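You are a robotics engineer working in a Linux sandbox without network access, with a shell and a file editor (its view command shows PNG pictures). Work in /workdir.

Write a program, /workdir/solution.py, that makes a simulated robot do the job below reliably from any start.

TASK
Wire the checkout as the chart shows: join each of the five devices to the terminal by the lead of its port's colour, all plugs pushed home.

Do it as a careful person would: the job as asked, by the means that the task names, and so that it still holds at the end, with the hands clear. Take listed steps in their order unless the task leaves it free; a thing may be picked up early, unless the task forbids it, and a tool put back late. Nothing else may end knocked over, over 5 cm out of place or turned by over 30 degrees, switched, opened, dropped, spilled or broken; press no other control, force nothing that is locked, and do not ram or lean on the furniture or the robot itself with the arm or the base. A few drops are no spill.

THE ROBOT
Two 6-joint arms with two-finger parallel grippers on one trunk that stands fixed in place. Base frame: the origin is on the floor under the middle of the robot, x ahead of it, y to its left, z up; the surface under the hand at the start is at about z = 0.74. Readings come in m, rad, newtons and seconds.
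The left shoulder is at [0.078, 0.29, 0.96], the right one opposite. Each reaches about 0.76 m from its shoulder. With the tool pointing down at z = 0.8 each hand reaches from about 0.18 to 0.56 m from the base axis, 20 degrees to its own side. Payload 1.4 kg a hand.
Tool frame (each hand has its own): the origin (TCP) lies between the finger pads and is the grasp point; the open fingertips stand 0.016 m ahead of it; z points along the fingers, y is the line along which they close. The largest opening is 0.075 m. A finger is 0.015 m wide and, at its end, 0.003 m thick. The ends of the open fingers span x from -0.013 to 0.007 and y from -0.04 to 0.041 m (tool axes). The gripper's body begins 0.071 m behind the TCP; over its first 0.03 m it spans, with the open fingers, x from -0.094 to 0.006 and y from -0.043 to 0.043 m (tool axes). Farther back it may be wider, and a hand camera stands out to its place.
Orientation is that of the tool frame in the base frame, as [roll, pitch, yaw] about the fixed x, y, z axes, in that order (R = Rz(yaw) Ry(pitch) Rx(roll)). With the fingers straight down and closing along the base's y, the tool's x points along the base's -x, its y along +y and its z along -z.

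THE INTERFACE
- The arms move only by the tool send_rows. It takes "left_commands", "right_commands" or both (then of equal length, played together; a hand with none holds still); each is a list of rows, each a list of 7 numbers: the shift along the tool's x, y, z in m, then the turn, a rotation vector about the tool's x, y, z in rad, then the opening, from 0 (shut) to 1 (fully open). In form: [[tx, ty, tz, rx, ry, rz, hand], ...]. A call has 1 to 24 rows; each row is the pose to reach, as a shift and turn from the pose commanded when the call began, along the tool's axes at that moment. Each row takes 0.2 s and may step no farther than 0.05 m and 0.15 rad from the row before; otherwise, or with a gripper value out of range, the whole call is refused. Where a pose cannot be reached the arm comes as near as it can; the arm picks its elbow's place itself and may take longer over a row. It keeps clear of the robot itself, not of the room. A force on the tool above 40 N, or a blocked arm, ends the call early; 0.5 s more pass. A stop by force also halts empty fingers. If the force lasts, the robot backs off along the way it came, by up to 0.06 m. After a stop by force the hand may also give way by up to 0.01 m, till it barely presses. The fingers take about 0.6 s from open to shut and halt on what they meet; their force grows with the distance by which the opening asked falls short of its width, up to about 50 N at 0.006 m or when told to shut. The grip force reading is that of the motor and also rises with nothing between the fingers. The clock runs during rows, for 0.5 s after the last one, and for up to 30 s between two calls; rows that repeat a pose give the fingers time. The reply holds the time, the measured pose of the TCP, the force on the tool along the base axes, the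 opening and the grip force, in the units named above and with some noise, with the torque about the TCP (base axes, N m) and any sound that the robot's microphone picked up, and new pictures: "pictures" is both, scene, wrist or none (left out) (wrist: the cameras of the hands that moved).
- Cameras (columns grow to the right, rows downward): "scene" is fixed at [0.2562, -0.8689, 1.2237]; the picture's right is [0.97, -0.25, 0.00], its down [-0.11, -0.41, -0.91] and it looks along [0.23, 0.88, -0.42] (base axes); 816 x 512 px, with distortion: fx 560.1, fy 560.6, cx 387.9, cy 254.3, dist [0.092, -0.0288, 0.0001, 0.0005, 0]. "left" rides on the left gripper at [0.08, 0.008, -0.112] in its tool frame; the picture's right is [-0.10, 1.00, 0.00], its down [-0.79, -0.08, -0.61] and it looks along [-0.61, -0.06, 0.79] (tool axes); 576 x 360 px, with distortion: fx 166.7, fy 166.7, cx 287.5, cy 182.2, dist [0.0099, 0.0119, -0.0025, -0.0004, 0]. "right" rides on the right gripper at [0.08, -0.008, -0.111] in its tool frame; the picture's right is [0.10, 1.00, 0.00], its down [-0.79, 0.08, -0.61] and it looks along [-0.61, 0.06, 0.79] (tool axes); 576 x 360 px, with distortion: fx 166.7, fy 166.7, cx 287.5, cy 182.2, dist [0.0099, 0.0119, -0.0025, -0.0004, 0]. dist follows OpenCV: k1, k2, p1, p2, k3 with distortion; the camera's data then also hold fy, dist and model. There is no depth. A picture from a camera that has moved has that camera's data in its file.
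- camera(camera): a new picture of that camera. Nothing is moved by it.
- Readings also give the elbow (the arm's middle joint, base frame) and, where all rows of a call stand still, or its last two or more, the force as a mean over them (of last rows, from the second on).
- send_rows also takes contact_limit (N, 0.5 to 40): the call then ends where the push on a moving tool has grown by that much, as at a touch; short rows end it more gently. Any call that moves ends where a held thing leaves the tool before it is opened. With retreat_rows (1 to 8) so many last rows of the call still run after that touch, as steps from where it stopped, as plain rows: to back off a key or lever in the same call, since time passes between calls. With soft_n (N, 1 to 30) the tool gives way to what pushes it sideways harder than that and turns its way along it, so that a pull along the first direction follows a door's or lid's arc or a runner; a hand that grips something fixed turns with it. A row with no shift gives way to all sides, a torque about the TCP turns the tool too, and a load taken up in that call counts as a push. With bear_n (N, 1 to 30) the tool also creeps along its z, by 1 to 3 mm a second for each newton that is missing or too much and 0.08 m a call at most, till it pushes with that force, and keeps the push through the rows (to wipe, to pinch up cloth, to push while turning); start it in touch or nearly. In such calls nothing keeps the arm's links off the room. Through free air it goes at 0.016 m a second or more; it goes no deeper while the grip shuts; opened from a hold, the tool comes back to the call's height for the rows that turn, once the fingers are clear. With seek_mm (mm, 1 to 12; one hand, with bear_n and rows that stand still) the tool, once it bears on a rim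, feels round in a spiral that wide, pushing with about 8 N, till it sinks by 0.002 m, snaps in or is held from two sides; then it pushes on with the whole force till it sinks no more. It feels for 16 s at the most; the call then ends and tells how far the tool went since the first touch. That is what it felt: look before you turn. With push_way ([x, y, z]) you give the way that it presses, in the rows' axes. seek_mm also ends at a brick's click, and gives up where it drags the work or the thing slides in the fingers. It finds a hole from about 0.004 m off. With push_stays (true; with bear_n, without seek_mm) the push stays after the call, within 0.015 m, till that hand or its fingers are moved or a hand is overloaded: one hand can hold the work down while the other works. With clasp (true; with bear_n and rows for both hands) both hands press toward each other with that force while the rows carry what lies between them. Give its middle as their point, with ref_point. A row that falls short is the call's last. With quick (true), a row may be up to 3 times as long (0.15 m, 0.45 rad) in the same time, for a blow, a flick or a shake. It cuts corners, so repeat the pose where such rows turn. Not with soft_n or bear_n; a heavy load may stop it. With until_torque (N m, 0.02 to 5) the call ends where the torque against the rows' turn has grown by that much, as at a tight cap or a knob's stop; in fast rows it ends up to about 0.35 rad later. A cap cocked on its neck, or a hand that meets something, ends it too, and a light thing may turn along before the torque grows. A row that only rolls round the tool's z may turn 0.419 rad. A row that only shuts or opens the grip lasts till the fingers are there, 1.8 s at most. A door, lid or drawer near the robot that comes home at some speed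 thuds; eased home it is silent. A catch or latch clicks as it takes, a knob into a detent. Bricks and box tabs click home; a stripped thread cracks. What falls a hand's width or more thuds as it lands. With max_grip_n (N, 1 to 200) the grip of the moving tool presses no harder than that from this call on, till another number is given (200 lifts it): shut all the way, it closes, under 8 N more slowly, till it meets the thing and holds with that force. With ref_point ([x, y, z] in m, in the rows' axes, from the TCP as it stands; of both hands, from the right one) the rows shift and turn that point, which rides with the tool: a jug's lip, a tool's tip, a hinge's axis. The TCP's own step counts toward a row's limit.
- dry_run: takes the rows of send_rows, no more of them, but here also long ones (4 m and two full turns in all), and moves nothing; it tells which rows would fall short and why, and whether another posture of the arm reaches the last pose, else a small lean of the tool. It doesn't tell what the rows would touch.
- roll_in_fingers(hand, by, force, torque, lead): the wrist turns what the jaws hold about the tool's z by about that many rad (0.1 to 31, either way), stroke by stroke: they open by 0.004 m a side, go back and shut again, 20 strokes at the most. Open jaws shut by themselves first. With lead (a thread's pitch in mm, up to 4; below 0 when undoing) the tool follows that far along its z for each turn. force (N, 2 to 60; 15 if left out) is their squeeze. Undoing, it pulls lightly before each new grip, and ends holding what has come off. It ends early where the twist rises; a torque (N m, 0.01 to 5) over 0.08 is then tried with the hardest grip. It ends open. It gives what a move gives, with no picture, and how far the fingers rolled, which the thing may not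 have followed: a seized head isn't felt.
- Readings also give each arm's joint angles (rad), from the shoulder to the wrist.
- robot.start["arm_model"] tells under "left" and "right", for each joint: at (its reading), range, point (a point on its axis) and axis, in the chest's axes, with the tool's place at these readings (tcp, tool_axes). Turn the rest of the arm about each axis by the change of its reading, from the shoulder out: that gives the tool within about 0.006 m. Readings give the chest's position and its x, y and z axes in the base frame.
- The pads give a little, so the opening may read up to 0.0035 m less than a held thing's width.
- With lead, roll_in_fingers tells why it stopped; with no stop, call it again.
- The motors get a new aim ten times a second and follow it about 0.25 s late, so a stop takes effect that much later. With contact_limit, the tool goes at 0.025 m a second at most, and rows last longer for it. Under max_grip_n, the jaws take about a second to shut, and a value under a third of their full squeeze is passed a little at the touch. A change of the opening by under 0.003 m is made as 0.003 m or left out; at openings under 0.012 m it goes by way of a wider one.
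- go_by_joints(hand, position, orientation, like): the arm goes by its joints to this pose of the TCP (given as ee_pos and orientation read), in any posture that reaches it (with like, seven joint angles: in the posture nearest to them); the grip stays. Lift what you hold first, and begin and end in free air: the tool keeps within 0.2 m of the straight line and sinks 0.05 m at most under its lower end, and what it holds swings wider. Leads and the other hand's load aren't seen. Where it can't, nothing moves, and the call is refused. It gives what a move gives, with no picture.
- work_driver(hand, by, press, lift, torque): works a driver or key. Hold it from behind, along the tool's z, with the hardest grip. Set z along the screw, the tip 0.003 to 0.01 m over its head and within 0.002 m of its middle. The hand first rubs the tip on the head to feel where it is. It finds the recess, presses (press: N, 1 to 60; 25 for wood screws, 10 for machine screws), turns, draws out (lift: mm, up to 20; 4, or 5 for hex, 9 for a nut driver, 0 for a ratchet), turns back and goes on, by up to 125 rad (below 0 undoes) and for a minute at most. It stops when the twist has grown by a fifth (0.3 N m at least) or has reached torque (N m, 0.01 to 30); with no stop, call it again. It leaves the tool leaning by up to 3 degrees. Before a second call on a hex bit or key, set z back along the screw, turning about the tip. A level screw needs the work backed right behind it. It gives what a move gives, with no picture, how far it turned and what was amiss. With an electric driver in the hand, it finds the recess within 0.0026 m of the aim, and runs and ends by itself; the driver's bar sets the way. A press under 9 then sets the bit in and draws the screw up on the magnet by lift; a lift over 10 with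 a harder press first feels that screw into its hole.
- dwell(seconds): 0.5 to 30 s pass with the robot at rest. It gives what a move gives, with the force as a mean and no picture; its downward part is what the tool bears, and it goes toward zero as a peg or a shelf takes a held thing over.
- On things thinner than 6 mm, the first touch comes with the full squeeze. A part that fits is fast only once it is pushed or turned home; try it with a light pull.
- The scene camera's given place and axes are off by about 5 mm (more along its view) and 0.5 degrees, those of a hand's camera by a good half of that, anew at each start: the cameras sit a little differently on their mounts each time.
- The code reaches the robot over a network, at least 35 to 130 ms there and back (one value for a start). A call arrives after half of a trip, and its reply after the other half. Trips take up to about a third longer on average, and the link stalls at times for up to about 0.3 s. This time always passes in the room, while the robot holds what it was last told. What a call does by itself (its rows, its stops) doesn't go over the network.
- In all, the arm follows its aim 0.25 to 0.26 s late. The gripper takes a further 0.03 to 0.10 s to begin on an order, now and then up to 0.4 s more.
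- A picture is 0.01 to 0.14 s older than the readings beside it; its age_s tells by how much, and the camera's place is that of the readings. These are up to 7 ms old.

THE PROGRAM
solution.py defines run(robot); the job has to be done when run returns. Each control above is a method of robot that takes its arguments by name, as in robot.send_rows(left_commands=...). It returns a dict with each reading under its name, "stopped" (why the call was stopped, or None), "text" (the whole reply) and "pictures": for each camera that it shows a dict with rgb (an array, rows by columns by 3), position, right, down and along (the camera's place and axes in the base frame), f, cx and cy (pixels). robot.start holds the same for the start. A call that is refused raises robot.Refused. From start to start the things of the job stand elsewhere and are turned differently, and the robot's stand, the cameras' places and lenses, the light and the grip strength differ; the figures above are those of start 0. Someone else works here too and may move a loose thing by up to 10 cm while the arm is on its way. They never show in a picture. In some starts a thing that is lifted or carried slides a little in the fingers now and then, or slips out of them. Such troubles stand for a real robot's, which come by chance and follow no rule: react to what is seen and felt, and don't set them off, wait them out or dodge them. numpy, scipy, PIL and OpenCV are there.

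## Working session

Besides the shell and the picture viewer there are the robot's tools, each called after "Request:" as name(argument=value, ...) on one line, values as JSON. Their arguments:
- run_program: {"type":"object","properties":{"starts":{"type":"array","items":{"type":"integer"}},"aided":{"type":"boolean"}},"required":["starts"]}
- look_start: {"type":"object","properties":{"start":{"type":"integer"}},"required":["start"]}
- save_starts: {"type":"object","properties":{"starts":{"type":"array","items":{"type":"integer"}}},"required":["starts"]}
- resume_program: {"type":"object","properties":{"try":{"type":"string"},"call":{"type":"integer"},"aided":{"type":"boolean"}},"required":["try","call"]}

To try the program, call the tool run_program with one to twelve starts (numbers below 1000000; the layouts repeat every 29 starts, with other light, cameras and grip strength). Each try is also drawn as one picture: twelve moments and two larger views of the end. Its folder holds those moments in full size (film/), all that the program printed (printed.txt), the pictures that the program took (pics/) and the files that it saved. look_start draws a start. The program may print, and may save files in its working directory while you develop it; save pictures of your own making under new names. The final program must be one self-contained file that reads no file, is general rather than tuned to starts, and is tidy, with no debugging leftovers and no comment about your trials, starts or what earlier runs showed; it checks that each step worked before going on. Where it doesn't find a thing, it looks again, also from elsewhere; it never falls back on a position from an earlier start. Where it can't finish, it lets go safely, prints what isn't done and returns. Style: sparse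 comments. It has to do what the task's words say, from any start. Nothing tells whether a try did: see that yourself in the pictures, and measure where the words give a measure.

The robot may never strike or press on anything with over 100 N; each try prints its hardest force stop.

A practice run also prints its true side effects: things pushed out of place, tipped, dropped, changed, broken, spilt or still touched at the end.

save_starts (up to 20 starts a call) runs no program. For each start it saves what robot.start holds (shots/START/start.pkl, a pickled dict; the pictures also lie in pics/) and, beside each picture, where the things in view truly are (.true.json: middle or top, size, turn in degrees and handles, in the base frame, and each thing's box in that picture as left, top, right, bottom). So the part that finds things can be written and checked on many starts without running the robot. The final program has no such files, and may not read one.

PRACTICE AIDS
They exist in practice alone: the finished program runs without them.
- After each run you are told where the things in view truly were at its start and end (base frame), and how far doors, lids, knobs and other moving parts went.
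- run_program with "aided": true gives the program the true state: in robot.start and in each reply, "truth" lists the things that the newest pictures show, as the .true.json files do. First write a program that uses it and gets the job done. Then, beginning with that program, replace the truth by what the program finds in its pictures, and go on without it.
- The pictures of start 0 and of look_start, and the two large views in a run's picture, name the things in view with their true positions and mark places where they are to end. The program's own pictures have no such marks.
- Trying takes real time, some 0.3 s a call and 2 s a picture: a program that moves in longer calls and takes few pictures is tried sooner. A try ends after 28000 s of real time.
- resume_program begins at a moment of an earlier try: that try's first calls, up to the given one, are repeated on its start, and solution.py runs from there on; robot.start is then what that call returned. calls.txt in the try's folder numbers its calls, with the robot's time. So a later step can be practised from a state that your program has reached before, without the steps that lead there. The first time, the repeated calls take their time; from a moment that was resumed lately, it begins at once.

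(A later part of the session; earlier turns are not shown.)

```bash
cd /workdir; cat > dev/ev.sh <<'E'
#!/bin/bash
# events of a run: ev.sh run [from] [to]
f=runs/$1/notes.txt; [ -f $f ] || f=runs/$1/printed.txt
grep -E "====|  end|TROUBLE|slid|pop|STOPPED" $f | grep -v "^ " | awk -v a=${2:-0} -v b=${3:-99999} '$1>=a && $1<=b' | sed -e 's/array//; s/stopped in row//; s/the commanded pos.*//' | cut -c1-135
E
chmod +x dev/ev.sh; for s in 6 10; do echo "#### $s"; dev/ev.sh 022_start$s; done
```

```text
#### 6
42 ==== shift red [34.9 86.3] -1 left 0.6 0 -> (([ 55.4, 160. ]), 0) t 63.8
70 ==== shift green [255.1  68.7] -34 left 0.6 0 -> (([311.4,  96. ]), 0) t 94.0
99 ==== wire blue [187.9  85.8] -10 left 0.6 0 -> 248.2 t 125.0
136   end [12.7 -0.7  0.5] [-0.1 -1.  -0.1] [511. 245. 774.] -90.0 91
141 ==== wire blue [137.4  92.1] -46 left 0.6 0 -> 38.9 t 170.5
175   end [13.   1.1  0.7] [-0.5 -0.9  0.2] [511.  36. 774.] -90.0 91
178 ==== shift red [-72.   88.9] 8 right 0.6 0 -> (([-40.6, 128. ]), 0) t 213.7
210   STOPPED  3 (left hand): the arm was blocked; 
210 TROUBLE the left arm was stopped:  3 (left hand): the arm was blocked; 
219 ==== wire white [-71.9  22.1] 0 right 0.6 0 -> -70.2 t 264.6
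232 TROUBLE the white plug was not gripped squarely
232 ==== wire white [-106.4  159. ] 19 right 0.6 0 -> -70.0 t 278.0
247 slid moved [-0.9 -0.3  4.7] [  0.4 -25.9   0.4] tip [-3.9 -0.1 17.7] score 0.77 from tcp [ 5.7 -0.7 -9.1] pitch 25.6
266   end [15.9 -0.4  0.5] [ 0.3 -0.4 -0.1] [511. -72. 774.] -90.0 90
269 ==== wire red [ 61.7 154.9] 17 left 0.6 0 -> 145.4 t 318.1
310   end [12.5  0.4 -0.3] [-0.4 -0.1 -0.2] [509. 143. 774.] -90.0 90
315 ==== wire red [-9.1 99.2] 47 right 0.6 0 -> 73.9 t 370.5
331 TROUBLE the red plug was not gripped squarely
334 ==== wire red [-6.1 75. ] -37 left 0.6 0 -> 74.2 t 393.5
369   end [14.   0.6 -1.3] [-0.4 -0.1 -0.1] [509.  72. 774.] -91.0 90
372 ==== wire yellow [-262.7  171.8] 25 right 0.6 0 -> 1.8 t 439.0
411   end [11.4 -0.6 -0. ] [ 0.2 -0.4 -0.2] [509.   0. 774.] -90.0 90
416 ==== wire yellow [-139.9  155. ] -62 right 0.6 0 -> -223.0 t 490.5
450   end [12.4 -0.1  0.3] [ 0.2 -0.6 -0. ] [ 509. -225.  774.] -90.0 90
453 ==== shift green [312.8  90.8] 3 left 0.6 0 -> (([183.4, 112. ]), 0) t 534.6
481 ==== wire green [183.9 115.5] -5 right 0.72 0 -> -142.1 t 565.8
490 TROUBLE the green plug is not where it was seen
494 ==== shift green [174.4 118.3] -11 left 0.6 0 -> (([167.4, 112. ]), 0) t 586.1
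520 ==== wire green [166.7 114.5] -3 right 0.6 0 -> -142.0 t 612.8
542 slid moved [-2.1 -1.1  3. ] [ 0.5 -8.9  0.5] tip [-2.4 -0.9  6.9] score 0.71 from tcp [11.9 -0.4 -9.7] pitch 9.5
558   STOPPED  10 (right hand): the arm was blocked; 
559   end [ 8.4 -0.8  3.3] [ 0.1  0.8 -0.3] [ 500. -146.  781.] -90.0 89
573   STOPPED  9 (right hand): the arm was blocked; 
574   end [ 7.9 -0.7  5.7] [-0.1 -0.4 -0. ] [ 500. -147.  783.] -89.0 91
585   STOPPED  10 (right hand): the arm was blocked; 
586   end [ 8.6 -0.9  3.8] [-0.2 -0.2  0.4] [ 500. -147.  781.] -89.0 90
601   STOPPED  9 (right hand): the arm was blocked; 
602   end [ 8.6 -2.2  4.5] [-0.  -0.5 -0.1] [ 500. -147.  781.] -89.0 91
615   STOPPED  9 (right hand): the arm was blocked; 
616   end [ 8.5 -0.9  6.1] [-0.1 -0.2  0. ] [ 500. -147.  784.] -89.0 90
627   STOPPED  10 (right hand): the arm was blocked; 
628   end [ 9.  -1.1  3.7] [-0.3 -0.2  0.2] [ 500. -147.  780.] -89.0 90
633 ==== wire green [-49.  167.2] 90 right 0.6 0 -> -32.8 t 757.4
650 slid moved [ 0.7 -0.4  0.6] [-0.3 -6.2 -0. ] tip [ 0.6 -0.4  3.2] score 0.68 from tcp [ 11.2  -0.4 -14.9] pitch 9.7
667   STOPPED  10 (right hand): the arm was blocked; 
668   STOPPED  11 (right hand): the arm was blocked; 
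669   end [  3.8 -11.9   1.7] [-0.8  0.7  0.1] [500. -48. 777.] -90.0 90
685   STOPPED  9 (right hand): the arm was blocked; 
686   end [ 3.7 -6.9 -3. ] [-1.4 -0.1  0.6] [500. -44. 772.] -89.0 90
703   STOPPED  10 (right hand): the arm was blocked; 
704   STOPPED  11 (right hand): the arm was blocked; 
705   end [ 4.  -9.8  2.8] [-0.6  0.6  0.1] [500. -46. 778.] -90.0 89
720   STOPPED  10 (right hand): the arm was blocked; 
721   STOPPED  11 (right hand): the arm was blocked; 
722   end [  3.6 -11.9  -0.1] [-0.9  0.3  0.1] [500. -48. 775.] -90.0 90
735   STOPPED  10 (right hand): the arm was blocked; 
736   end [ 3.7 -4.4 -0.7] [-1.5  0.7  0.7] [500. -42. 775.] -89.0 89
751   STOPPED  10 (right hand): the arm was blocked; 
752   STOPPED  11 (right hand): the arm was blocked; 
753   end [ 4.  -9.6  2.6] [-0.5  0.6  0. ] [500. -46. 778.] -90.0 89
770   STOPPED  10 (right hand): the arm was blocked; 
771   end [ 3.8 -4.7 -0.4] [-1.4  0.6  0.8] [500. -42. 774.] -89.0 89
784   STOPPED  10 (right hand): the arm was blocked; 
785   end [ 4.3 -7.1 -3.8] [-0.6  0.3 -0.1] [500. -43. 771.] -90.0 89
798 TROUBLE the green plug did not go in
800 ==== wire green [-105.4   80.4] -2 right 0.6 0 -> -32.6 t 976.5
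816 slid moved [ 1.5 -0.3  2.5] [ 0.5 -3.1  0.9] tip [1.5 0.  3.8] score 0.47 from tcp [-10.2  -0.3 -13.9] pitch 7.4
833 TROUBLE the right arm fell short
835 ==== wire green [-102.8   55.5] -1 right 0.6 0 -> -32.5 t 1012.6
851 slid moved [ 1.9 -0.2  8.5] [ 0.  -3.8 -0.7] tip [ 1.8 -0.5 10.2] score 0.78 from tcp [  1.4   0.7 -10. ] pitch 8.0
866 TROUBLE the green plug is askew in the fingers
868 TROUBLE the green plug is out of reach
#### 10
42 ==== shift red [130.7  66. ] -4 left 0.6 0 -> (([136., 160.]), -57) t 62.6
73 ==== shift green [378.2  45.7] 18 left 0.6 0 -> (([408.,  80.]), 0) t 98.7
99 ==== shift yellow [-172.9   90.6] 22 right 0.6 0 -> (([-264.,  112.]), 0) t 126.4
131 ==== wire blue [282.3 108. ] -15 left 0.6 0 -> 342.6 t 159.8
167   end [16.   0.6 -0.2] [ 0.1 -0.8 -0.1] [461. 345. 774.] -90.0 90
172 ==== wire blue [208.6 111.6] -56 left 0.6 0 -> 134.5 t 205.6
205   end [15.6  0.3 -1.2] [-0.1 -0.6  0.1] [461. 136. 774.] -90.0 91
208 ==== wire white [-128.3   61.4] 0 right 0.6 0 -> -207.9 t 252.4
244   end [14.1  1.3  1.3] [-0.  -1.1 -0.1] [ 461. -205.  774.] -90.0 90
249 ==== wire white [-98.8  73.1] 33 right 0.6 0 -> 25.9 t 302.3
284   end [14.2 -0.2  1. ] [ 0.8 -0.7 -0.1] [461.  28. 774.] -90.0 91
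287 ==== wire red [137.  156.9] -57 left 0.6 0 -> 241.4 t 344.6
322   STOPPED  9 (left hand): the arm was blocked; 
323   end [6.1 0.5 4.3] [-0.1  0.3 -0.1] [450. 244. 781.] -90.0 90
337   end [16.2  0.6 -2.2] [-0.3 -2.1  0.1] [459. 243. 773.] -90.0 93
342 ==== wire red [134.9 151.4] -85 left 0.6 0 -> 169.7 t 415.8
371   end [13.4  1.6 -1.8] [ 0.2 -0.9 -0.9] [459. 172. 773.] -91.0 93
374 ==== wire yellow [-264.3  107.9] 8 right 0.6 0 -> 97.4 t 459.7
393 slid moved [ 5.4 -0.9 -1.6] [-0.4  2.2 -0.1] tip [ 5.4 -0.9 -2.5] score 0.79 from tcp [ 15.6  -1.3 -13.8] pitch -1.3
413   STOPPED  10 (right hand): the force on the tool passed its limit
414   end [12.9 -1.  -0.3] [ 1.1  1.4 -0.1] [457. 100. 776.] -89.0 84
420 ==== wire yellow [-36.1 118.9] -63 left 0.6 0 -> -127.3 t 520.1
435 slid moved [-2.2  0.1  6.3] [ 0.2 -2.4  0.1] tip [-2.2  0.2  7.3] score 0.63 from tcp [ 0.2  1.3 -7.2] pitch 4.8
449 TROUBLE the left arm fell short
453 ==== wire yellow [-66.7  53.6] -34 left 0.6 0 -> -127.7 t 559.9
470 slid moved [10.6 -1.5  5. ] [-0.1  2.   0.3] tip [10.6 -1.4  4.1] score 0.58 from tcp [  6.4  -0.  -10.4] pitch 0.1
486 TROUBLE the yellow plug is askew in the fingers
490 ==== wire yellow [-61.8  61.8] -35 left 0.6 0 -> -127.8 t 602.6
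519 TROUBLE the left arm fell short
527 ==== wire yellow [-56.1  66.6] -30 left 0.6 0 -> -127.8 t 647.8
554 TROUBLE the left arm fell short
554 ==== wire green [408.1  81.4] 4 left 0.6 0 -> -47.7 t 679.8
590   STOPPED  10 (left hand): the arm was blocked; 
591   end [ 9.2  2.3 -1.4] [-0.8  0.8 -1.7] [458. -44. 773.] -92.0 92
596 TROUBLE the yellow plug cannot be moved
596 TROUBLE the yellow plug cannot be moved
596 TROUBLE the yellow plug cannot be moved
596 TROUBLE the yellow plug cannot be moved
```

```bash
cd /workdir; ls; ls src dev runs; wc -l src/*; cat src/a_arm.py
```

```text
__pycache__
dev
pics
runs
shots
solution.py
src
src_old
start0
tmp
dev:
ba0.py
ba1.py
base.py
e1.py
e2.py
ed.py
ev.sh
f1.py
h1.py
h2.py
l1.py
m.py
mk.sh
off.py
p1.py
plot.py
reach.py
s1.py
sheet.py
t1.py
t2.py
t3.py
t4.py
t5.py
u1.py
u2.py
u3.py
u4.py
u5.py
v1.py
v2.py
vis0.py
w1.py
x1.py
x2.py
x3.py

runs:
002_start1
004_start0
005_start0
005_start4
006_start0
007_start0
008_start0
008_start5
009_start0
010_start0
011_start0
012_start0
013_start0
014_start0
015_start0
016_start25
017_start0
018_start0
019_start0
020_start0
020_start4
021_start0
021_start1
021_start4
022_start1
022_start10
022_start2
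022_start3
022_start5
022_start6
022_start8
022_start9

src:
a_arm.py
b_view.py
c_plug.py
d_job.py
e_plan.py
z_dev.py
  249 src/a_arm.py
  333 src/b_view.py
  157 src/c_plug.py
  320 src/d_job.py
  238 src/e_plan.py
   56 src/z_dev.py
 1353 total
"""Wire the checkout: plug each lead into the two ports of its colour.

The port plates serve as landmarks. Every wrist picture refines the place of the
row of ports and the errors of the arms, so that plug and port are measured in one frame.
"""
import cv2
import numpy as np
from scipy import ndimage, special
from scipy.spatial.transform import Rotation

UP = np.array([0.0, 0.0, 1.0])
TABLE = 0.74
PORT_Z = TABLE + 0.034
COLOURS = ("red", "blue", "green", "yellow", "white")
PLATE = (0.014, 0.012)
HOLE = {"red": (0.003, 0.003), "blue": (0.0062, 0.0046), "green": (0.0065, 0.0027),
        "yellow": (0.0065, 0.0027), "white": (0.0021, 0.0021)}
LABEL = 0.018
COUNTER_RGB = np.array([107.0, 130.0, 120.0])
GOOD_PLATE = (0.84, 0.68)

# Half sizes of a plug's body, and the length of the metal in front of it.
BODY = np.array([0.0148, 0.0088, 0.0078])
ROUNDING = 0.002
# The height at which a lying plug's middle shows; its shaded underside does not.
LEVEL = TABLE + BODY[2] + 0.0013
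PIN = {"red": 0.010, "blue": 0.014, "green": 0.010, "yellow": 0.010, "white": 0.015}
FULL_TINT = {"red": 0.5, "blue": 0.25, "green": 0.16, "yellow": 0.35, "white": 0.2}
# How far a plug may differ from where it is expected: shifts and turns in its own axes.
LYING = np.array([0.01, 0.01, 1e-5, 1e-3, 1e-3, 0.2])
GRIPPED = np.array([0.002, 0.004, 1e-5, 1e-3, 1e-3, 0.01])
CARRIED = np.array([0.0003, 0.0003, 0.0003, 1e-3, 1e-3, 1e-3])
ASKEW = np.array([0.004, 0.003, 0.003, 0.02, 0.2, 0.02])
SEATED = np.array([0.004, 0.001, 0.0005, 0.01, 0.01, 0.02])
CELL = 0.004

TILT = 0.6
OPEN = 0.032
FINGER = [(-0.011, 0.019, 0.016), (0.005, 0.019, 0.016), (-0.04, 0.025, -0.03), (-0.094, 0.043, -0.071)]
DEVICE_TOP = TABLE + 0.085
CARRY_Z = PORT_Z + 0.026
# Offsets from a port's middle, along the row and up, for one try after another.
AIMS = 0.0012 * np.array([(0, 0), (0, 0), (0, 1), (0, -1), (1, 0), (-1, 0), (0, 2), (0, -2)])

JOINTS = [0, 1, 3, 4, 5, 6]
TRUNK_EDGE = np.array([0.16, 0.84])
STIFFNESS = np.array([80.0, 80.0, 80.0, 10.0, 10.0, 10.0])
# Expected errors of an arm: joint offsets, sag, play, and the camera's turn and shift on its mount.
ARM_MEAN = np.r_[np.zeros(7), 0.001, np.zeros(16)]
ARM_SPREAD = np.r_[[0.02] * 3, [0.05] * 3, 1e-4, 0.0005, 0.0005, 0.004, 0.01, 0.01,
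                   [0.003] * 6, [0.004] * 3, [0.003] * 3]
SLACK = np.array([0.001, 0.001, 0.0015, 0.002, 0.003, 0.003])


class Trouble(Exception):
    """A step did not work."""


def turn(vector):
    return cv2.Rodrigues(np.asarray(vector, float))[0]


def turn_between(start, end):
    return Rotation.from_matrix(end @ start.T).as_rotvec()


def heading(yaw):
    return np.array([np.cos(yaw), np.sin(yaw), 0.0])


def wrap(angle):
    return (angle + np.pi) % (2 * np.pi) - np.pi


def hand_axes(yaw, tilt):
    """Fingers down, leaning forward by tilt, with the camera behind them."""
    return turn(yaw * UP) @ turn([0, -tilt, 0]) @ np.diag([-1.0, 1.0, -1.0])


class Arm:
    def __init__(self, robot, name):
        self.robot, self.name = robot, name
        start = robot.start
        model = start["arm_model"][name]
        self.side = 1 if name == "left" else -1
        self.chest = np.array(start["chest position"])
        self.rest, self.limits, self.axes, self.pivots = (
            np.array(model[key], float)[JOINTS] for key in ("at", "range", "axis", "point"))
        self.axes /= np.linalg.norm(self.axes, axis=1, keepdims=True)
        self.tcp = np.array(model["tcp"])
        self.tool = Rotation.from_matrix(np.array(model["tool_axes"]).T).as_matrix()
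        self.shoulder = self.chest + self.pivots[0]
        self.errors = ARM_MEAN.copy()
        self.slack, self.heard = np.zeros(6), set()
        self.q, self.play = self.rest.copy(), np.zeros(6)
        self.read(start)
        self.command = self.q.copy()
        self.grip = min(1.0, self.opening / 0.075)
        p, R = self.chain(self.q)[:2]
        picture = start["pictures"][name]
        axes = np.array([picture[key] for key in ("right", "down", "along")]).T
        self.mount = R.T @ (picture["position"] - p), Rotation.from_matrix(R.T @ axes).as_matrix()

    def chain(self, q):
        """The tool's place and axes, and the joints' axes and pivots."""
        R, t = np.eye(3), self.chest
        axes, pivots = np.empty((6, 3)), np.empty((6, 3))
        for j in range(6):
            axes[j], pivots[j] = R @ self.axes[j], R @ self.pivots[j] + t
            R = R @ turn(self.axes[j] * (q[j] - self.rest[j]))
            t = pivots[j] - R @ self.pivots[j]
        return R @ self.tcp + t, R @ self.tool, axes, pivots

    def jacobian(self, q, point):
        axes, pivots = self.chain(q)[2:]
        return np.vstack([np.cross(axes, point - pivots).T, axes.T])

    def solve(self, p, R, seed=None):
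        """Joint angles for a pose, and by how much they miss it."""
        if seed is None:
            swing = -np.arctan2(*(p - 0.2 * R[:, 2] - self.shoulder)[1::-1])
            seed = [swing, 0.6, 1.8, 0.2, 1.57, wrap(swing + np.arctan2(-R[0, 1], R[1, 1]))]
        q = np.array(seed, float)
        for _ in range(40):
            at, now, axes, pivots = self.chain(q)
            miss = np.r_[p - at, turn_between(now, R)]
            if np.abs(miss).max() < 1e-6:
                break
            J = np.vstack([np.cross(axes, at - pivots).T, axes.T])
            step = np.linalg.solve(J.T @ J + 1e-5 * np.eye(6), J.T @ miss)
            q = np.clip(q + step / max(1.0, np.abs(step).max() / 0.3), *self.limits.T)
        return q, np.linalg.norm(miss)

    def ease(self, p, R):
        """How far a pose is from the joints' limits, full stretch and the trunk; below 0 if out of reach."""
        q, miss = self.solve(p, R)
        q = q - self.errors[:6]
        p, R = self.chain(q)[:2]
        over_trunk = np.linalg.norm(np.maximum((p + R @ self.mount[0])[::2] - TRUNK_EDGE, 0))
        return min((q - self.limits[:, 0]).min() - 0.06, (self.limits[:, 1] - q).min() - 0.06,
                   (q[2] - 0.32) / 2, 20 * (over_trunk - 0.033)) - 10 * miss

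    def read(self, reply):
        name = self.name
        R = Rotation.from_euler("xyz", reply[name + "_orientation"]).as_matrix()
        q = self.solve(np.array(reply[name + "_ee_pos"]), R, np.array(reply[name + "_joint angles"])[JOINTS])[0]
        self.play = np.clip(self.play - (q - self.q) / 0.003, -1, 1)
        self.q = q
        self.opening = reply[name + "_opening"]
        self.force = np.array(reply[name + "_force"])
        p, R, axes, pivots = self.chain(q)
        links = [(pivots[1] + pivots[2]) / 2, (pivots[2] + pivots[3]) / 2, pivots[4], p - 0.11 * R[:, 2]]
        weight = sum(np.sum(np.cross(centre - pivots, -load * UP) * axes, 1) * (np.arange(6) <= last)
                     for centre, load, last in zip(links, (14, 10, 8, 9), (1, 2, 3, 5)))
        self.terms = np.hstack([np.eye(6), np.diag(weight), np.diag(self.play)])

    def angles(self):
        return self.q + self.terms @ self.errors[:18] + self.slack

    def pose(self):
        return self.chain(self.angles())[:2]

    def camera(self, angles):
        p, R = self.chain(angles)[:2]
        axes = R @ self.mount[1] @ turn(self.errors[18:21])
        return p + R @ self.mount[0] + axes @ self.errors[21:], axes

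    def send(self, commands, **options):
        """Play joint commands as rows."""
        p, R = self.chain(self.command)[:2]
        rows = []
        for q in commands:
            to, axes = self.chain(q)[:2]
            rows.append([float(x) for x in (*R.T @ (to - p), *R.T @ turn_between(R, axes), self.grip)])
        try:
            reply = self.robot.send_rows(**{self.name + "_commands": rows}, **options)
        except self.robot.Refused as refusal:
            raise Trouble(f"a move was refused: {refusal}")
        self.read(reply)
        self.command = np.array(self.q if reply["stopped"] else commands[-1])
        self.heard |= {sound for sound in ("snap", "pop") if sound in reply["text"].partition("heard")[2]}
        return reply

    def move(self, p, R, step=0.035):
        """Go along a straight line."""
        q = self.angles()
        lag = np.clip(self.command - self.q, -0.03, 0.03) + self.q - q
        start, axes = self.pose()
        swing = turn_between(axes, R)
        count = int(max(np.linalg.norm(p - start) / step, np.linalg.norm(swing) / (3 * step))) + 1
        commands = []
        for share in np.arange(1, count + 1) / count:
            q = self.solve(start + share * (p - start), turn(share * swing) @ axes, q)[0]
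            commands.append(q + lag)
        self.play_out(commands)

    def spaced(self, commands):
        """Commands with as many more between them as the rows' limits ask for."""
        rows, last = [], self.command
        for q in commands:
            (a, A), (b, B) = self.chain(last)[:2], self.chain(q)[:2]
            parts = int(max(np.linalg.norm(b - a) / 0.042, np.linalg.norm(turn_between(A, B)) / 0.125)) + 1
            rows += [last + (q - last) * (i + 1) / parts for i in range(parts)]
            last = q
        return rows

    def play_out(self, commands):
        rows = self.spaced(commands)
        for i in range(0, len(rows), 24):
            reply = self.send(rows[i:i + 24])
            if reply["stopped"]:
                raise Trouble(f"the {self.name} arm was stopped: {reply['stopped']}")
        if np.linalg.norm(self.chain(self.command)[0] - self.chain(self.q)[0]) > 0.035:
            self.relax()
            raise Trouble(f"the {self.name} arm fell short")

    def relax(self):
        self.send(self.spaced([self.q])[:24])

    def shift(self, p, R, gain=0.85):
        """One small correction toward a pose."""
        q = self.angles()
        self.play_out([self.command + gain * (self.solve(p, R, q)[0] - q)])

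    def lower(self, p, R):
        """Come down to a pose from just above it, in steps that correct the drift. Gives the miss."""
        for gap in (0.02, 0.013, 0.007, 0.003, 0, 0, 0, 0, 0):
            miss = self.pose()[0] - p
            if np.linalg.norm(miss) < 0.002:
                break
            if miss[2] > gap or not gap:
                self.shift(p + gap * UP, R)
        return self.pose()[0] - p

    def pulse(self, point, force, travel):
        """Push at a point by the joints' springs. The force rises and falls again within one call."""
        lag = self.jacobian(self.angles(), point)[:3].T @ force / STIFFNESS
        low, high = (self.q + travel + share * lag for share in (2.5 / np.linalg.norm(force), 1))
        rows = self.spaced([low, (low + high) / 2, high, high, high, (low + high) / 2, low])
        self.send(rows[:24])

    def set_grip(self, width):
        self.grip = width / 0.075
        self.play_out([self.q] * 3)

    def picture(self):
        return View(self, self.send([self.command], pictures="wrist")["pictures"][self.name])
```

```bash
cd /workdir; cat src/b_view.py
```

```text
def tint(rgb, colour):
    """How strongly white-balanced pixels show a colour; about 0 on the table and on dark things."""
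    r, g, b = rgb[..., 0], rgb[..., 1], rgb[..., 2]
    if colour == "red":
        return np.minimum(r - 1.1 * g, r - 2.4 * g + 1.3 * b)
    if colour == "green":
        return g - 1.12 * np.maximum(1.1 * r, b)
    if colour == "blue":
        return b - 1.1 * np.maximum(r, g)
    if colour == "yellow":
        return np.minimum(np.minimum(r, g) - 1.3 * b, 4 * (g - 0.63 * r))
    return np.minimum(3 * (r - 0.83 * g), 3 * np.minimum(g, b) - 2 * r)


def colour_of(patch):
    rgb = patch.mean((0, 1))
    strength = [tint(rgb, colour) / (rgb.max() + 10) for colour in COLOURS[:4]]
    return COLOURS[int(np.argmax(strength))] if max(strength) > 0.12 else "white"


def peak(score):
    """Row, column and value of a map's inner maximum, to a fraction of a cell."""
    i, j = np.unravel_index(score.argmax(), score.shape)
    if not (0 < i < score.shape[0] - 1 and 0 < j < score.shape[1] - 1):
        return 0, 0, 0
    di, dj = (0.5 * (a - c) / (a - 2 * b + c - 1e-12) for a, b, c in (score[i - 1:i + 2, j], score[i, j - 1:j + 2]))
    return i + di, j + dj, score[i, j]


class View:
    """A wrist picture, with the arm's state at that time and the landmarks measured in it."""

    def __init__(self, arm, picture):
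        self.arm, self.q, self.terms, self.opening = arm, arm.q, arm.terms, arm.opening
        self.focal = np.array([picture["f"], picture.get("fy", picture["f"])])
        self.centre = np.array([picture["cx"], picture["cy"]])
        self.dist = np.array(picture.get("dist", np.zeros(5)), float)
        self.rgb = np.asarray(picture["rgb"], np.float32)
        self.slack = np.zeros(6)
        self.marks = []
        self.place()

    def place(self):
        angles = self.q + self.terms @ self.arm.errors[:18] + self.slack
        self.tcp, self.tool, self.axes, self.pivots = self.arm.chain(angles)
        self.eye, self.R = self.arm.camera(angles)

    def project(self, points):
        x = (points - self.eye) @ self.R
        a, b = (np.clip(x[..., i] / np.maximum(x[..., 2], 1e-3), -4, 4) for i in (0, 1))
        k1, k2, p1, p2, k3 = self.dist
        r2 = a * a + b * b
        near = np.minimum(r2, 4.5)
        gain = 1 + near * (k1 + near * (k2 + near * k3))
        return self.centre + self.focal * np.stack([a * gain + 2 * p1 * a * b + p2 * (r2 + 2 * a * a),
                                                    b * gain + p1 * (r2 + 2 * b * b) + 2 * p2 * a * b], -1)

    def rays(self, pixels):
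        flat = ((np.reshape(pixels, (-1, 1, 2)) - self.centre) / self.focal).astype(float)
        flat = cv2.undistortPoints(flat, np.eye(3), self.dist)[:, 0]
        return np.c_[flat, np.ones(len(flat))] @ self.R.T

    def on_level(self, pixels, z):
        rays = self.rays(pixels)
        return self.eye + rays * ((z - self.eye[2]) / np.minimum(rays[:, 2:], -1e-3))

    def sees(self, points):
        """Whether points are in the picture and clear of the gripper."""
        pixels = self.project(points)
        inside = np.all((pixels > 2) & (pixels < np.array(self.rgb.shape[1::-1]) - 3), -1)
        across, below = np.moveaxis(pixels - self.project(self.tcp + 0.016 * self.tool[:, 2]), -1, 0)
        across = across + 0.1 * self.arm.side * below
        hidden = (below > -8) & (np.abs(across) < 8 + 600 * self.opening + np.minimum(0.75 * below, 75))
        return inside & ~hidden

    def sample(self, points, image=None):
        pixels = self.project(points).astype(np.float32)
        return cv2.remap(self.rgb if image is None else image, pixels[..., 0], pixels[..., 1],
                         cv2.INTER_LINEAR, borderMode=cv2.BORDER_REPLICATE)

    def upright(self, middle, along, width, height, cell=0.0005):
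        """Points of an upright patch, given its half sizes."""
        y, z = (np.arange(-round(half / cell), round(half / cell) + 1) * cell for half in (width, height))
        return middle + y[None, :, None] * along + z[:, None, None] * UP

    def grain(self, point, along):
        """The size of a pixel on an upright face at a point, sideways and upward."""
        here, *others = self.project(point + 0.001 * np.array([0 * UP, along, UP]))
        return 0.001 * np.linalg.norm(np.linalg.pinv((others - here).T), axis=1)

    def patches(self):
        """Coloured patches of a plate's size with a dull middle, as (colour, pixel, point at the ports' height)."""
        found = []
        for colour in COLOURS[:4]:
            strength = tint(self.rgb, colour)
            mask = ndimage.gaussian_filter(strength / (self.rgb.max(2) + 15), 0.7) > 0.11
            for outline in cv2.findContours(mask.astype(np.uint8), cv2.RETR_EXTERNAL, cv2.CHAIN_APPROX_NONE)[0]:
                m = cv2.moments(outline)
                if m["m00"] < 20 or m["m00"] < 0.82 * cv2.contourArea(cv2.convexHull(outline)):
                    continue
                pixel = np.array([m["m10"], m["m01"]]) / m["m00"]
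                point = self.on_level(pixel, PORT_Z)[0]
                area = 4 * np.prod(PLATE / self.grain(point, self.tool[:, 1]))
                x, y, w, h = cv2.boundingRect(outline)
                middle = cv2.getRectSubPix(strength, (1, 1), tuple(pixel))[0, 0]
                dull = middle < 0.8 * np.percentile(strength[y:y + h, x:x + w], 90)
                if dull and 0.25 < m["m00"] / area < 1.8 and np.linalg.norm(point - self.eye) < 0.7:
                    found.append((colour, pixel, point))
        return found

    def plate(self, middle, along, colour, reach):
        """Fit a blurred plate with its hole near a point. Gives its middle and the share of the patch explained."""
        points = self.upright(middle, along, 0.017 + reach, 0.014 + reach)
        patch = self.sample(points)
        if colour != "white":
            patch = patch - 0.8 * patch.mean(2, keepdims=True)
        y, z = np.meshgrid(np.arange(-34, 35) * 0.0005, np.arange(-28, 29) * 0.0005)
        blur = 1.27 * self.grain(middle, along)

        def box(half):
            return np.prod([special.erf((x + h) / s) - special.erf((x - h) / s)
                            for x, h, s in zip((y, z), half, blur)], 0) / 4

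        basis, mix = np.linalg.qr(np.stack([np.ones_like(y), box(PLATE), box(HOLE[colour])], -1).reshape(-1, 3))
        basis = basis.T.reshape(3, *y.shape).astype(np.float32)
        parts = np.array([[cv2.matchTemplate(channel, shape, cv2.TM_CCORR) for channel in cv2.split(patch)]
                          for shape in basis])
        total = cv2.matchTemplate((patch ** 2).sum(2), np.ones(y.shape, np.float32), cv2.TM_CCORR)
        i, j, score = peak((parts[1:] ** 2).sum((0, 1)) / (total - (parts[0] ** 2).sum(0) + 1e4))
        _, plate, hole = np.linalg.solve(mix, parts[:, :, int(i + 0.5), int(j + 0.5)])
        if plate @ hole > 0 or colour == "white" and plate.sum() < 0:
            score = 0
        return middle + (j * 0.0005 - reach) * along + (i * 0.0005 - reach) * UP, score

    def label(self, middle, along, reach=0.0):
        return self.sample(self.upright(middle, along, 0.016 + reach, 0.008 + reach)).mean(2)


class Port:
    def __init__(self, colour):
        self.colour = colour
        self.label, self.label_grain = None, np.inf
        self.seen, self.filled = 0, False


class Row:
    """The ports. Their line and places are fitted together with the errors of both arms."""

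    def __init__(self, arms):
        self.arms, self.ports, self.views = arms, [], []
        self.yaw, self.distance, self.places = 0.0, 0.5, np.zeros(0)

    @property
    def inward(self):
        return heading(self.yaw)

    @property
    def along(self):
        return heading(self.yaw + np.pi / 2)

    def point(self, place, depth, z):
        return place * self.along + (self.distance - depth) * self.inward + z * UP

    def spot(self, point):
        """A point's place along the row and its depth in front of the ports."""
        return np.stack([point @ self.along, self.distance - point @ self.inward], -1)

    def place(self, port):
        return self.places[self.ports.index(port)]

    def middle(self, port):
        return self.point(self.place(port), 0, PORT_Z)

    def of_colour(self, colour):
        return sorted((port for port in self.ports if port.colour == colour), key=self.place)

    def free(self, colour):
        return [port for port in self.of_colour(colour) if not port.filled]

    def seat(self, port):
        """The plug as it sits in a port when it is home."""
        return Plug(port.colour, self.middle(port) - BODY[0] * self.inward, turn(self.yaw * UP))

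    def on_plate(self, view, pixels, colour):
        """Whether pixels look at a plate of that colour, or nearly."""
        rays = view.rays(pixels)
        hits = view.eye + rays * self.spot(view.eye)[1] / np.maximum(rays @ self.inward, 1e-3)[:, None]
        aside = np.min([np.abs(hits @ self.along - self.place(port)) for port in self.of_colour(colour)], 0)
        return (aside < PLATE[0] + 0.002) & (np.abs(hits[:, 2] - PORT_Z) < PLATE[1] + 0.003)

    def begin(self, view):
        """Start the row from the longest line of coloured patches in a view."""
        patches = view.patches()
        points = np.array([patch[2] for patch in patches])
        lines = [np.abs((points - a) @ np.cross(b - a, UP)) < 0.005 * np.linalg.norm(b - a)
                 for a in points for b in points if np.linalg.norm(b - a) > 0.06]
        best = np.flatnonzero(max(lines, key=np.sum, default=[]))
        if len(best) < 4:
            return False
        normal = np.linalg.svd(points[best, :2] - points[best, :2].mean(0))[2][1]
        self.yaw = np.arctan2(*(normal * np.sign(normal @ (points[best[0]] - view.eye)[:2]))[::-1])
        self.distance = np.mean(points[best] @ self.inward)
        self.ports, self.places = [Port(patches[i][0]) for i in best], points[best] @ self.along
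        self.views, view.marks = [view], [(port, 0.0, patches[i][1], 1.0) for port, i in zip(self.ports, best)]
        return True

    def discover(self, view):
        """Add the plates on the row's line that are not known yet."""
        for place in view.eye @ self.along + np.arange(-0.3, 0.3, 0.01):
            point = self.point(place, 0, PORT_Z)
            patch = view.upright(0 * UP, self.along, 0.008, 0.008, 0.004)
            if (np.any(np.abs(self.places - place) < 0.026) or not view.sees(point + 1.8 * patch).all()
                    or view.grain(point, self.along).max() > 0.0028):
                continue
            colour = colour_of(view.sample(point + patch))
            middle, score = view.plate(point, self.along, colour, 0.007)
            if (score > GOOD_PLATE[colour == "white"] and abs(middle[2] - PORT_Z) < 0.004
                    and colour == colour_of(view.sample(middle + patch))):
                self.ports.append(Port(colour))
                self.places = np.r_[self.places, middle @ self.along]
                view.marks.append((self.ports[-1], 0.0, view.project(middle), 0.5))

    def prune(self):
        """Keep the two best attested ports of each colour. Tells whether all ten are there."""
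        keep = [port for colour in COLOURS for port in sorted(self.of_colour(colour), key=lambda p: -p.seen)[:2]
                if port.seen > 1]
        self.places, self.ports = np.array([self.place(port) for port in keep]), keep
        for view in self.views:
            view.marks = [mark for mark in view.marks if mark[0] in keep and mark[3] < 1]
        return len(keep) == 2 * len(COLOURS)

    def match_roughly(self, view):
        """Pair patches with ports by the shift in the picture on which most of them agree."""
        pairs = [(port, pixel, pixel - view.project(self.middle(port)))
                 for colour, pixel, _ in view.patches() for port in self.of_colour(colour)]
        pairs = [pair for pair in pairs if np.linalg.norm(pair[2]) < 50]
        groups = [[other for other in pairs if np.linalg.norm(other[2] - pair[2])
                   < 3 + 0.2 * np.linalg.norm(other[1] - pair[1])] for pair in pairs]
        best = max(groups, key=lambda g: len({p[0] for p in g}) - 0.02 * np.linalg.norm(g[0][2]), default=[])
        view.marks = [(port, 0.0, pixel, 1.0) for port, pixel, _ in best] if len(best) >= 3 else []

    def measure(self, view, reach):
        """Measure the free plates and the labels above all plates."""
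        marks = []
        corners = np.array([y * self.along + z * UP for y in (-0.016, 0.016) for z in (-0.009, 0.009)])
        for port in self.ports:
            middle = self.middle(port)
            grain = view.grain(middle, self.along).max()
            if grain > 0.0036:
                continue
            above, clear = middle + LABEL * UP, view.sees(middle + LABEL * UP + corners).all()
            if port.label is not None and clear and grain < 0.0028:
                z, y, score = peak(cv2.matchTemplate(view.label(above, self.along, reach), port.label,
                                                     cv2.TM_CCOEFF_NORMED))
                if score > 0.72:
                    found = above + (y * 0.0005 - reach) * self.along + (z * 0.0005 - reach) * UP
                    marks.append((port, LABEL, view.project(found), 0.3))
            if not port.filled and view.sees(middle + corners).all():
                found, score = view.plate(middle, self.along, port.colour, reach)
                if score > GOOD_PLATE[port.colour == "white"]:
                    port.seen += 1
                    marks.append((port, 0.0, view.project(found), 0.25 if score > 0.9 else 0.4))
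                    if clear and grain < 0.9 * port.label_grain and np.linalg.norm(found - middle) < 0.001:
                        port.label, port.label_grain = view.label(found + LABEL * UP, self.along), grain
        view.marks = marks + [old for old in view.marks if old[3] >= 1 and all(old[0] is not new[0] for new in marks)]

    def register(self, view, rough=False):
        """Take a view into the fit. Tells whether it showed enough landmarks."""
        self.views.append(view)
        if rough:
            self.match_roughly(view)
            self.adjust(8)
        for reach in (0.007, 0.003):
            self.measure(view, reach)
            if len(view.marks) < 3 and reach > 0.005:
                self.measure(view, 2 * reach)
            self.adjust(3 if rough else 1)
        view.arm.slack = view.slack
        counter = self.point(view.eye @ self.along + np.linspace(-0.25, 0.25, 40)[:, None, None],
                             np.linspace(0.01, 0.2, 20)[:, None], TABLE)
        if view.sees(counter).sum() > 100:
            colour = np.median(view.sample(counter)[view.sees(counter)], 0)
            view.rgb *= (COUNTER_RGB / colour).astype(np.float32)
        return len({mark[0] for mark in view.marks}) >= 3

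    def adjust(self, rounds=2):
        """Robust Gauss-Newton steps; each view has some slack of its own in the joints."""
        for _ in range(rounds):
            values = np.r_[self.arms[0].errors, self.arms[1].errors, self.yaw, self.distance, self.places]
            prior = np.r_[ARM_SPREAD, ARM_SPREAD, np.ones(len(values) - 48)] ** -2
            H = np.diag(prior)
            g = prior * np.r_[np.tile(ARM_MEAN, 2) - values[:48], np.zeros(len(values) - 48)]
            slacks = []
            for view in self.views:
                if not view.marks:
                    continue
                J, S, miss = self.linearise(view, len(values))
                own = SLACK ** -2
                inverse = np.linalg.inv(S.T @ S + np.diag(own))
                free, coupled = inverse @ (S.T @ miss - own * view.slack), inverse @ S.T @ J
                H += J.T @ (J - S @ coupled)
                g += J.T @ (miss - S @ free)
                slacks.append((view, free, coupled))
            step = np.linalg.solve(H, g)
            values += step
            self.arms[0].errors, self.arms[1].errors = values[:24], values[24:48]
            self.yaw, self.distance, self.places = values[48], values[49], values[50:]
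            for view, free, coupled in slacks:
                view.slack = view.slack + free - coupled @ step
            for view in self.views:
                view.place()

    def linearise(self, view, size):
        """A view's weighted misses and their slopes by the shared values and by its slack."""
        ports, height, pixels, spread = map(np.array, zip(*view.marks))
        index = np.array([self.ports.index(port) for port in ports])
        points = self.point(self.places[index, None], 0, PORT_Z + height[:, None])
        at = view.project(points)
        slope = (view.project(points[:, None] + 1e-5 * np.eye(3)) - at[:, None]).transpose(0, 2, 1) / 1e-5
        weight = 1 / np.hypot(spread, 0.4 * np.linalg.norm(pixels - at, axis=1))
        moves = np.zeros((len(index), size, 3))
        joints = -np.cross(view.axes, points[:, None] - view.pivots)
        first = 24 * self.arms.index(view.arm)
        moves[:, first:first + 18] = view.terms.T @ joints
        moves[:, first + 18:first + 21] = -np.cross(view.R.T, (points - view.eye)[:, None])
        moves[:, first + 21:first + 24] = -view.R.T
        moves[:, 48], moves[:, 49] = np.cross(UP, points), self.inward
        moves[np.arange(len(index)), 50 + index] = self.along
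        slope = slope * weight[:, None, None]
        return ((slope @ moves.transpose(0, 2, 1)).reshape(-1, size),
                (slope @ joints.transpose(0, 2, 1)).reshape(-1, 6), ((pixels - at) * weight[:, None]).ravel())
```

```bash
cd /workdir; cat src/c_plug.py
```

```text
class Plug:
    """A plug's body: its middle, and axes that point to the tip, to its left and up."""

    def __init__(self, colour, middle, axes, score=0.0):
        self.colour, self.middle, self.axes, self.score = colour, middle, axes, score

    @property
    def yaw(self):
        return np.arctan2(self.axes[1, 0], self.axes[0, 0])

    @property
    def tip(self):
        return self.middle + self.axes[:, 0] * (BODY[0] + PIN[self.colour])


def box_corners(half):
    return np.array([[x, y, z] for x in (-1, 1) for y in (-1, 1) for z in (-1, 1)]) * half


def plug_shape(yaw, lean):
    """A lying plug as it shows on a millimetre map of the counter, for a line of sight with that lean."""
    shape = np.zeros((71, 71), np.uint8)
    boot = np.vstack([box_corners([0, half, half]) - [x, 0, 0] for x, half in ((0.015, 0.0042), (0.025, 0.0028))])
    for part in (box_corners(BODY), boot, box_corners([0.005, 0.0018, 0.0018]) - [0.029, 0, 0]):
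        part = part @ turn(yaw * UP).T
        flat = (part[:, :2] + part[:, 2:] * lean) * 1000 + 35
        cv2.fillConvexPoly(shape, cv2.convexHull(np.int32(flat * 16)), 255, cv2.LINE_AA, 4)
    return cv2.GaussianBlur(shape.astype(np.float32), (0, 0), 1.2)


def colour_mask(view, colour):
    """From 0 to 1: how surely each pixel belongs to a lead of that colour."""
    rgb = cv2.GaussianBlur(view.rgb, (0, 0), 0.6)
    return np.clip(tint(rgb, colour) / (rgb.max(2) + 25) / FULL_TINT[colour], 0, 1).astype(np.float32)


def find_plugs(view, row, colour):
    """The plugs of a colour that lie on the counter in a view, best first."""
    x, y = np.meshgrid(*(np.arange(-340, 341) * 0.001 + centre for centre in view.eye[:2]))
    ground = np.dstack([x, y, np.full(x.shape, LEVEL)])
    chart = view.sample(ground, colour_mask(view, colour))
    room = ndimage.gaussian_filter(ndimage.distance_transform_edt(chart > 0.5), 2)
    seated = [row.seat(port).middle for port in row.of_colour(colour) if port.filled]
    plugs = []
    for i, j in np.argwhere((room == ndimage.maximum_filter(room, 21)) & (room > 5) & (room < 18)):
        point = ground[i, j]
        lean = (point - view.eye)[:2] / (view.eye[2] - LEVEL)
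        if min(i, j, 680 - i, 680 - j) < 48 or np.linalg.norm(lean) > 1.6 or not view.sees(point):
            continue
        if row.spot(point)[1] < 0.004 or any(
                np.linalg.norm(view.on_level(view.project(at), LEVEL)[0] - point) < 0.012 for at in seated):
            continue
        window = chart[i - 47:i + 48, j - 47:j + 48]
        score, (dj, di), yaw = max(
            (*cv2.minMaxLoc(cv2.matchTemplate(window, plug_shape(yaw, lean), cv2.TM_CCOEFF_NORMED))[1::2], yaw)
            for yaw in np.arange(-np.pi, np.pi, np.pi / 18))
        plug = Plug(colour, ground[i + di - 12, j + dj - 12], turn(yaw * UP), score)
        if score > 0.6:
            plug = fit_plug(view, row, plug, LYING)
            if plug.score > 0.55 and view.sees(plug.middle + box_corners(BODY) @ plug.axes.T).all():
                plug.score *= score
                plugs.append(plug)
    plugs.sort(key=lambda plug: -plug.score)
    return [plug for i, plug in enumerate(plugs)
            if all(np.linalg.norm(plug.middle - other.middle) > 0.015 for other in plugs[:i])]


def outline_misses(view, row, plug, strength, reach):
    """Points of the body's outline, their outward directions in the picture, and where the edge is found."""
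    corners = plug.middle + box_corners(BODY - ROUNDING) @ plug.axes.T
    pixels = view.project(corners)
    hull = cv2.convexHull(pixels.astype(np.float32), returnPoints=False)[:, 0]
    points, normals = [], []
    for a, b in zip(hull, np.roll(hull, -1)):
        edge = pixels[b] - pixels[a]
        count = int(np.linalg.norm(edge) / 1.5)
        for share in (np.arange(count) + 0.5) / max(count, 1):
            points.append(corners[a] + share * (corners[b] - corners[a]))
            normals.append(np.array([edge[1], -edge[0]]) / np.linalg.norm(edge))
    points, normals = np.array(points), np.array(normals)
    slope = (view.project(points[:, None] + 1e-5 * np.eye(3)) - view.project(points)[:, None]) / 1e-5
    slope = np.einsum("nij,nj->ni", slope, normals)
    steps = np.arange(-reach - 1.5, reach + 1.6, 0.25)
    offsets = ROUNDING * np.linalg.norm(slope, axis=1)[:, None] + steps
    at = (view.project(points)[:, None] + offsets[..., None] * normals[:, None]).astype(np.float32)
    fall = -ndimage.gaussian_filter1d(cv2.remap(strength, at[..., 0], at[..., 1], cv2.INTER_CUBIC), 2.5, order=1)
    top = fall[:, 6:-6].argmax(1) + 6
    before, height, after = (fall[np.arange(len(top)), top + k] for k in (-1, 0, 1))
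    miss = steps[top] + 0.125 * (before - after) / np.minimum(before - 2 * height + after, -1e-6)
    clear = ~row.on_plate(view, at[:, len(steps) // 2], plug.colour)
    sharp = np.clip(height / max(np.percentile(height, 70), 1e-3), 0, 1) * (height >= np.maximum(before, after))
    return points[clear], slope[clear], miss[clear], (sharp * (sharp > 0.3))[clear]


def fit_plug(view, row, plug, spread):
    """Fit the body's outline. Spread says how far it may shift and turn in its own axes; the score is the share met."""
    strength = cv2.GaussianBlur(tint(view.rgb, plug.colour), (0, 0), 0.6)
    fitted, change = plug, np.zeros(6)
    for reach in (4, 3, 2, 1.5, 1.5):
        points, slope, miss, sharp = outline_misses(view, row, fitted, strength, reach)
        J = np.c_[slope @ plug.axes, np.cross(points - fitted.middle, slope) @ plug.axes]
        step = np.zeros(6)
        for _ in range(3):
            weight = (sharp / 0.5) ** 2 / (1 + ((miss - J @ step) / (0.3 * reach)) ** 2)
            step = np.linalg.solve((J.T * weight) @ J + np.diag(spread ** -2), J.T @ (weight * miss) - change / spread ** 2)
        change += step
        fitted = Plug(plug.colour, plug.middle + plug.axes @ change[:3], plug.axes @ turn(change[3:]),
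                      np.sum((sharp > 0) & (np.abs(miss - J @ step) < 0.8)) / max(len(miss), 20))
    return fitted


def best_fit(view, row, plug, spread, shifts):
    return max((fit_plug(view, row, Plug(plug.colour, plug.middle + plug.axes @ shift, plug.axes), spread)
                for shift in shifts), key=lambda fitted: fitted.score)


class Counter:
    """What was last seen in front of the row: the loose plugs, and a map of the leads and the free room."""

    def __init__(self, row):
        self.row = row
        self.plugs = {colour: [] for colour in COLOURS}
        places = np.arange(row.places.min() - 0.25, row.places.max() + 0.25, CELL)
        self.spots = np.dstack(np.meshgrid(places, np.arange(0, 0.33, CELL)))
        self.owner = np.full(self.spots.shape[:2], "", object)

    def missing(self, colour):
        return len(self.row.free(colour)) - len(self.plugs[colour])

    def update(self, view):
        reach = 1.3 * (view.eye[2] - TABLE)
        points = self.row.point(self.spots[..., :1], self.spots[..., 1:], TABLE + 0.003)
        seen = view.sees(points) & (np.linalg.norm((points - view.eye)[..., :2], axis=-1) < reach)
        rgb = view.sample(points, cv2.GaussianBlur(view.rgb, (0, 0), 1.0)) / COUNTER_RGB
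        bare = (rgb.mean(-1) > 0.45) & (rgb[..., 1] > 0.87 * rgb.max(-1)) & (rgb.min(-1) > 0.85 * rgb.max(-1))
        self.owner[seen] = np.where(bare, "free", "other")[seen]
        for colour in COLOURS:
            self.owner[seen & (view.sample(points, colour_mask(view, colour)) > 0.4)] = colour
            found = find_plugs(view, self.row, colour)
            old = [plug for plug in self.plugs[colour]
                   if all(np.linalg.norm(plug.middle - new.middle) > 0.02 for new in found)
                   and (np.linalg.norm((plug.middle - view.eye)[:2]) > 0.75 * reach
                        or not view.sees(plug.middle + 1.5 * box_corners(BODY)).all())]
            self.plugs[colour] = (found + old)[:len(self.row.free(colour))]

    def room(self, colour):
        """For each cell, how far it is from anything but bare counter and the lead of that colour."""
        own = ndimage.binary_dilation(self.owner == colour, iterations=2)
        return CELL * ndimage.distance_transform_edt(own | (self.owner == "free"))

    def cover(self, colour, spots):
        """Below 1 where the lead of that colour will lie once it is wired."""
        first, last = map(self.row.place, self.row.of_colour(colour))
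        size = [(last - first) / 2 + 0.045, 0.18 - 0.2 * (last - first)]
        return np.linalg.norm((spots - [(first + last) / 2, 0]) / size, 3, axis=-1)
```

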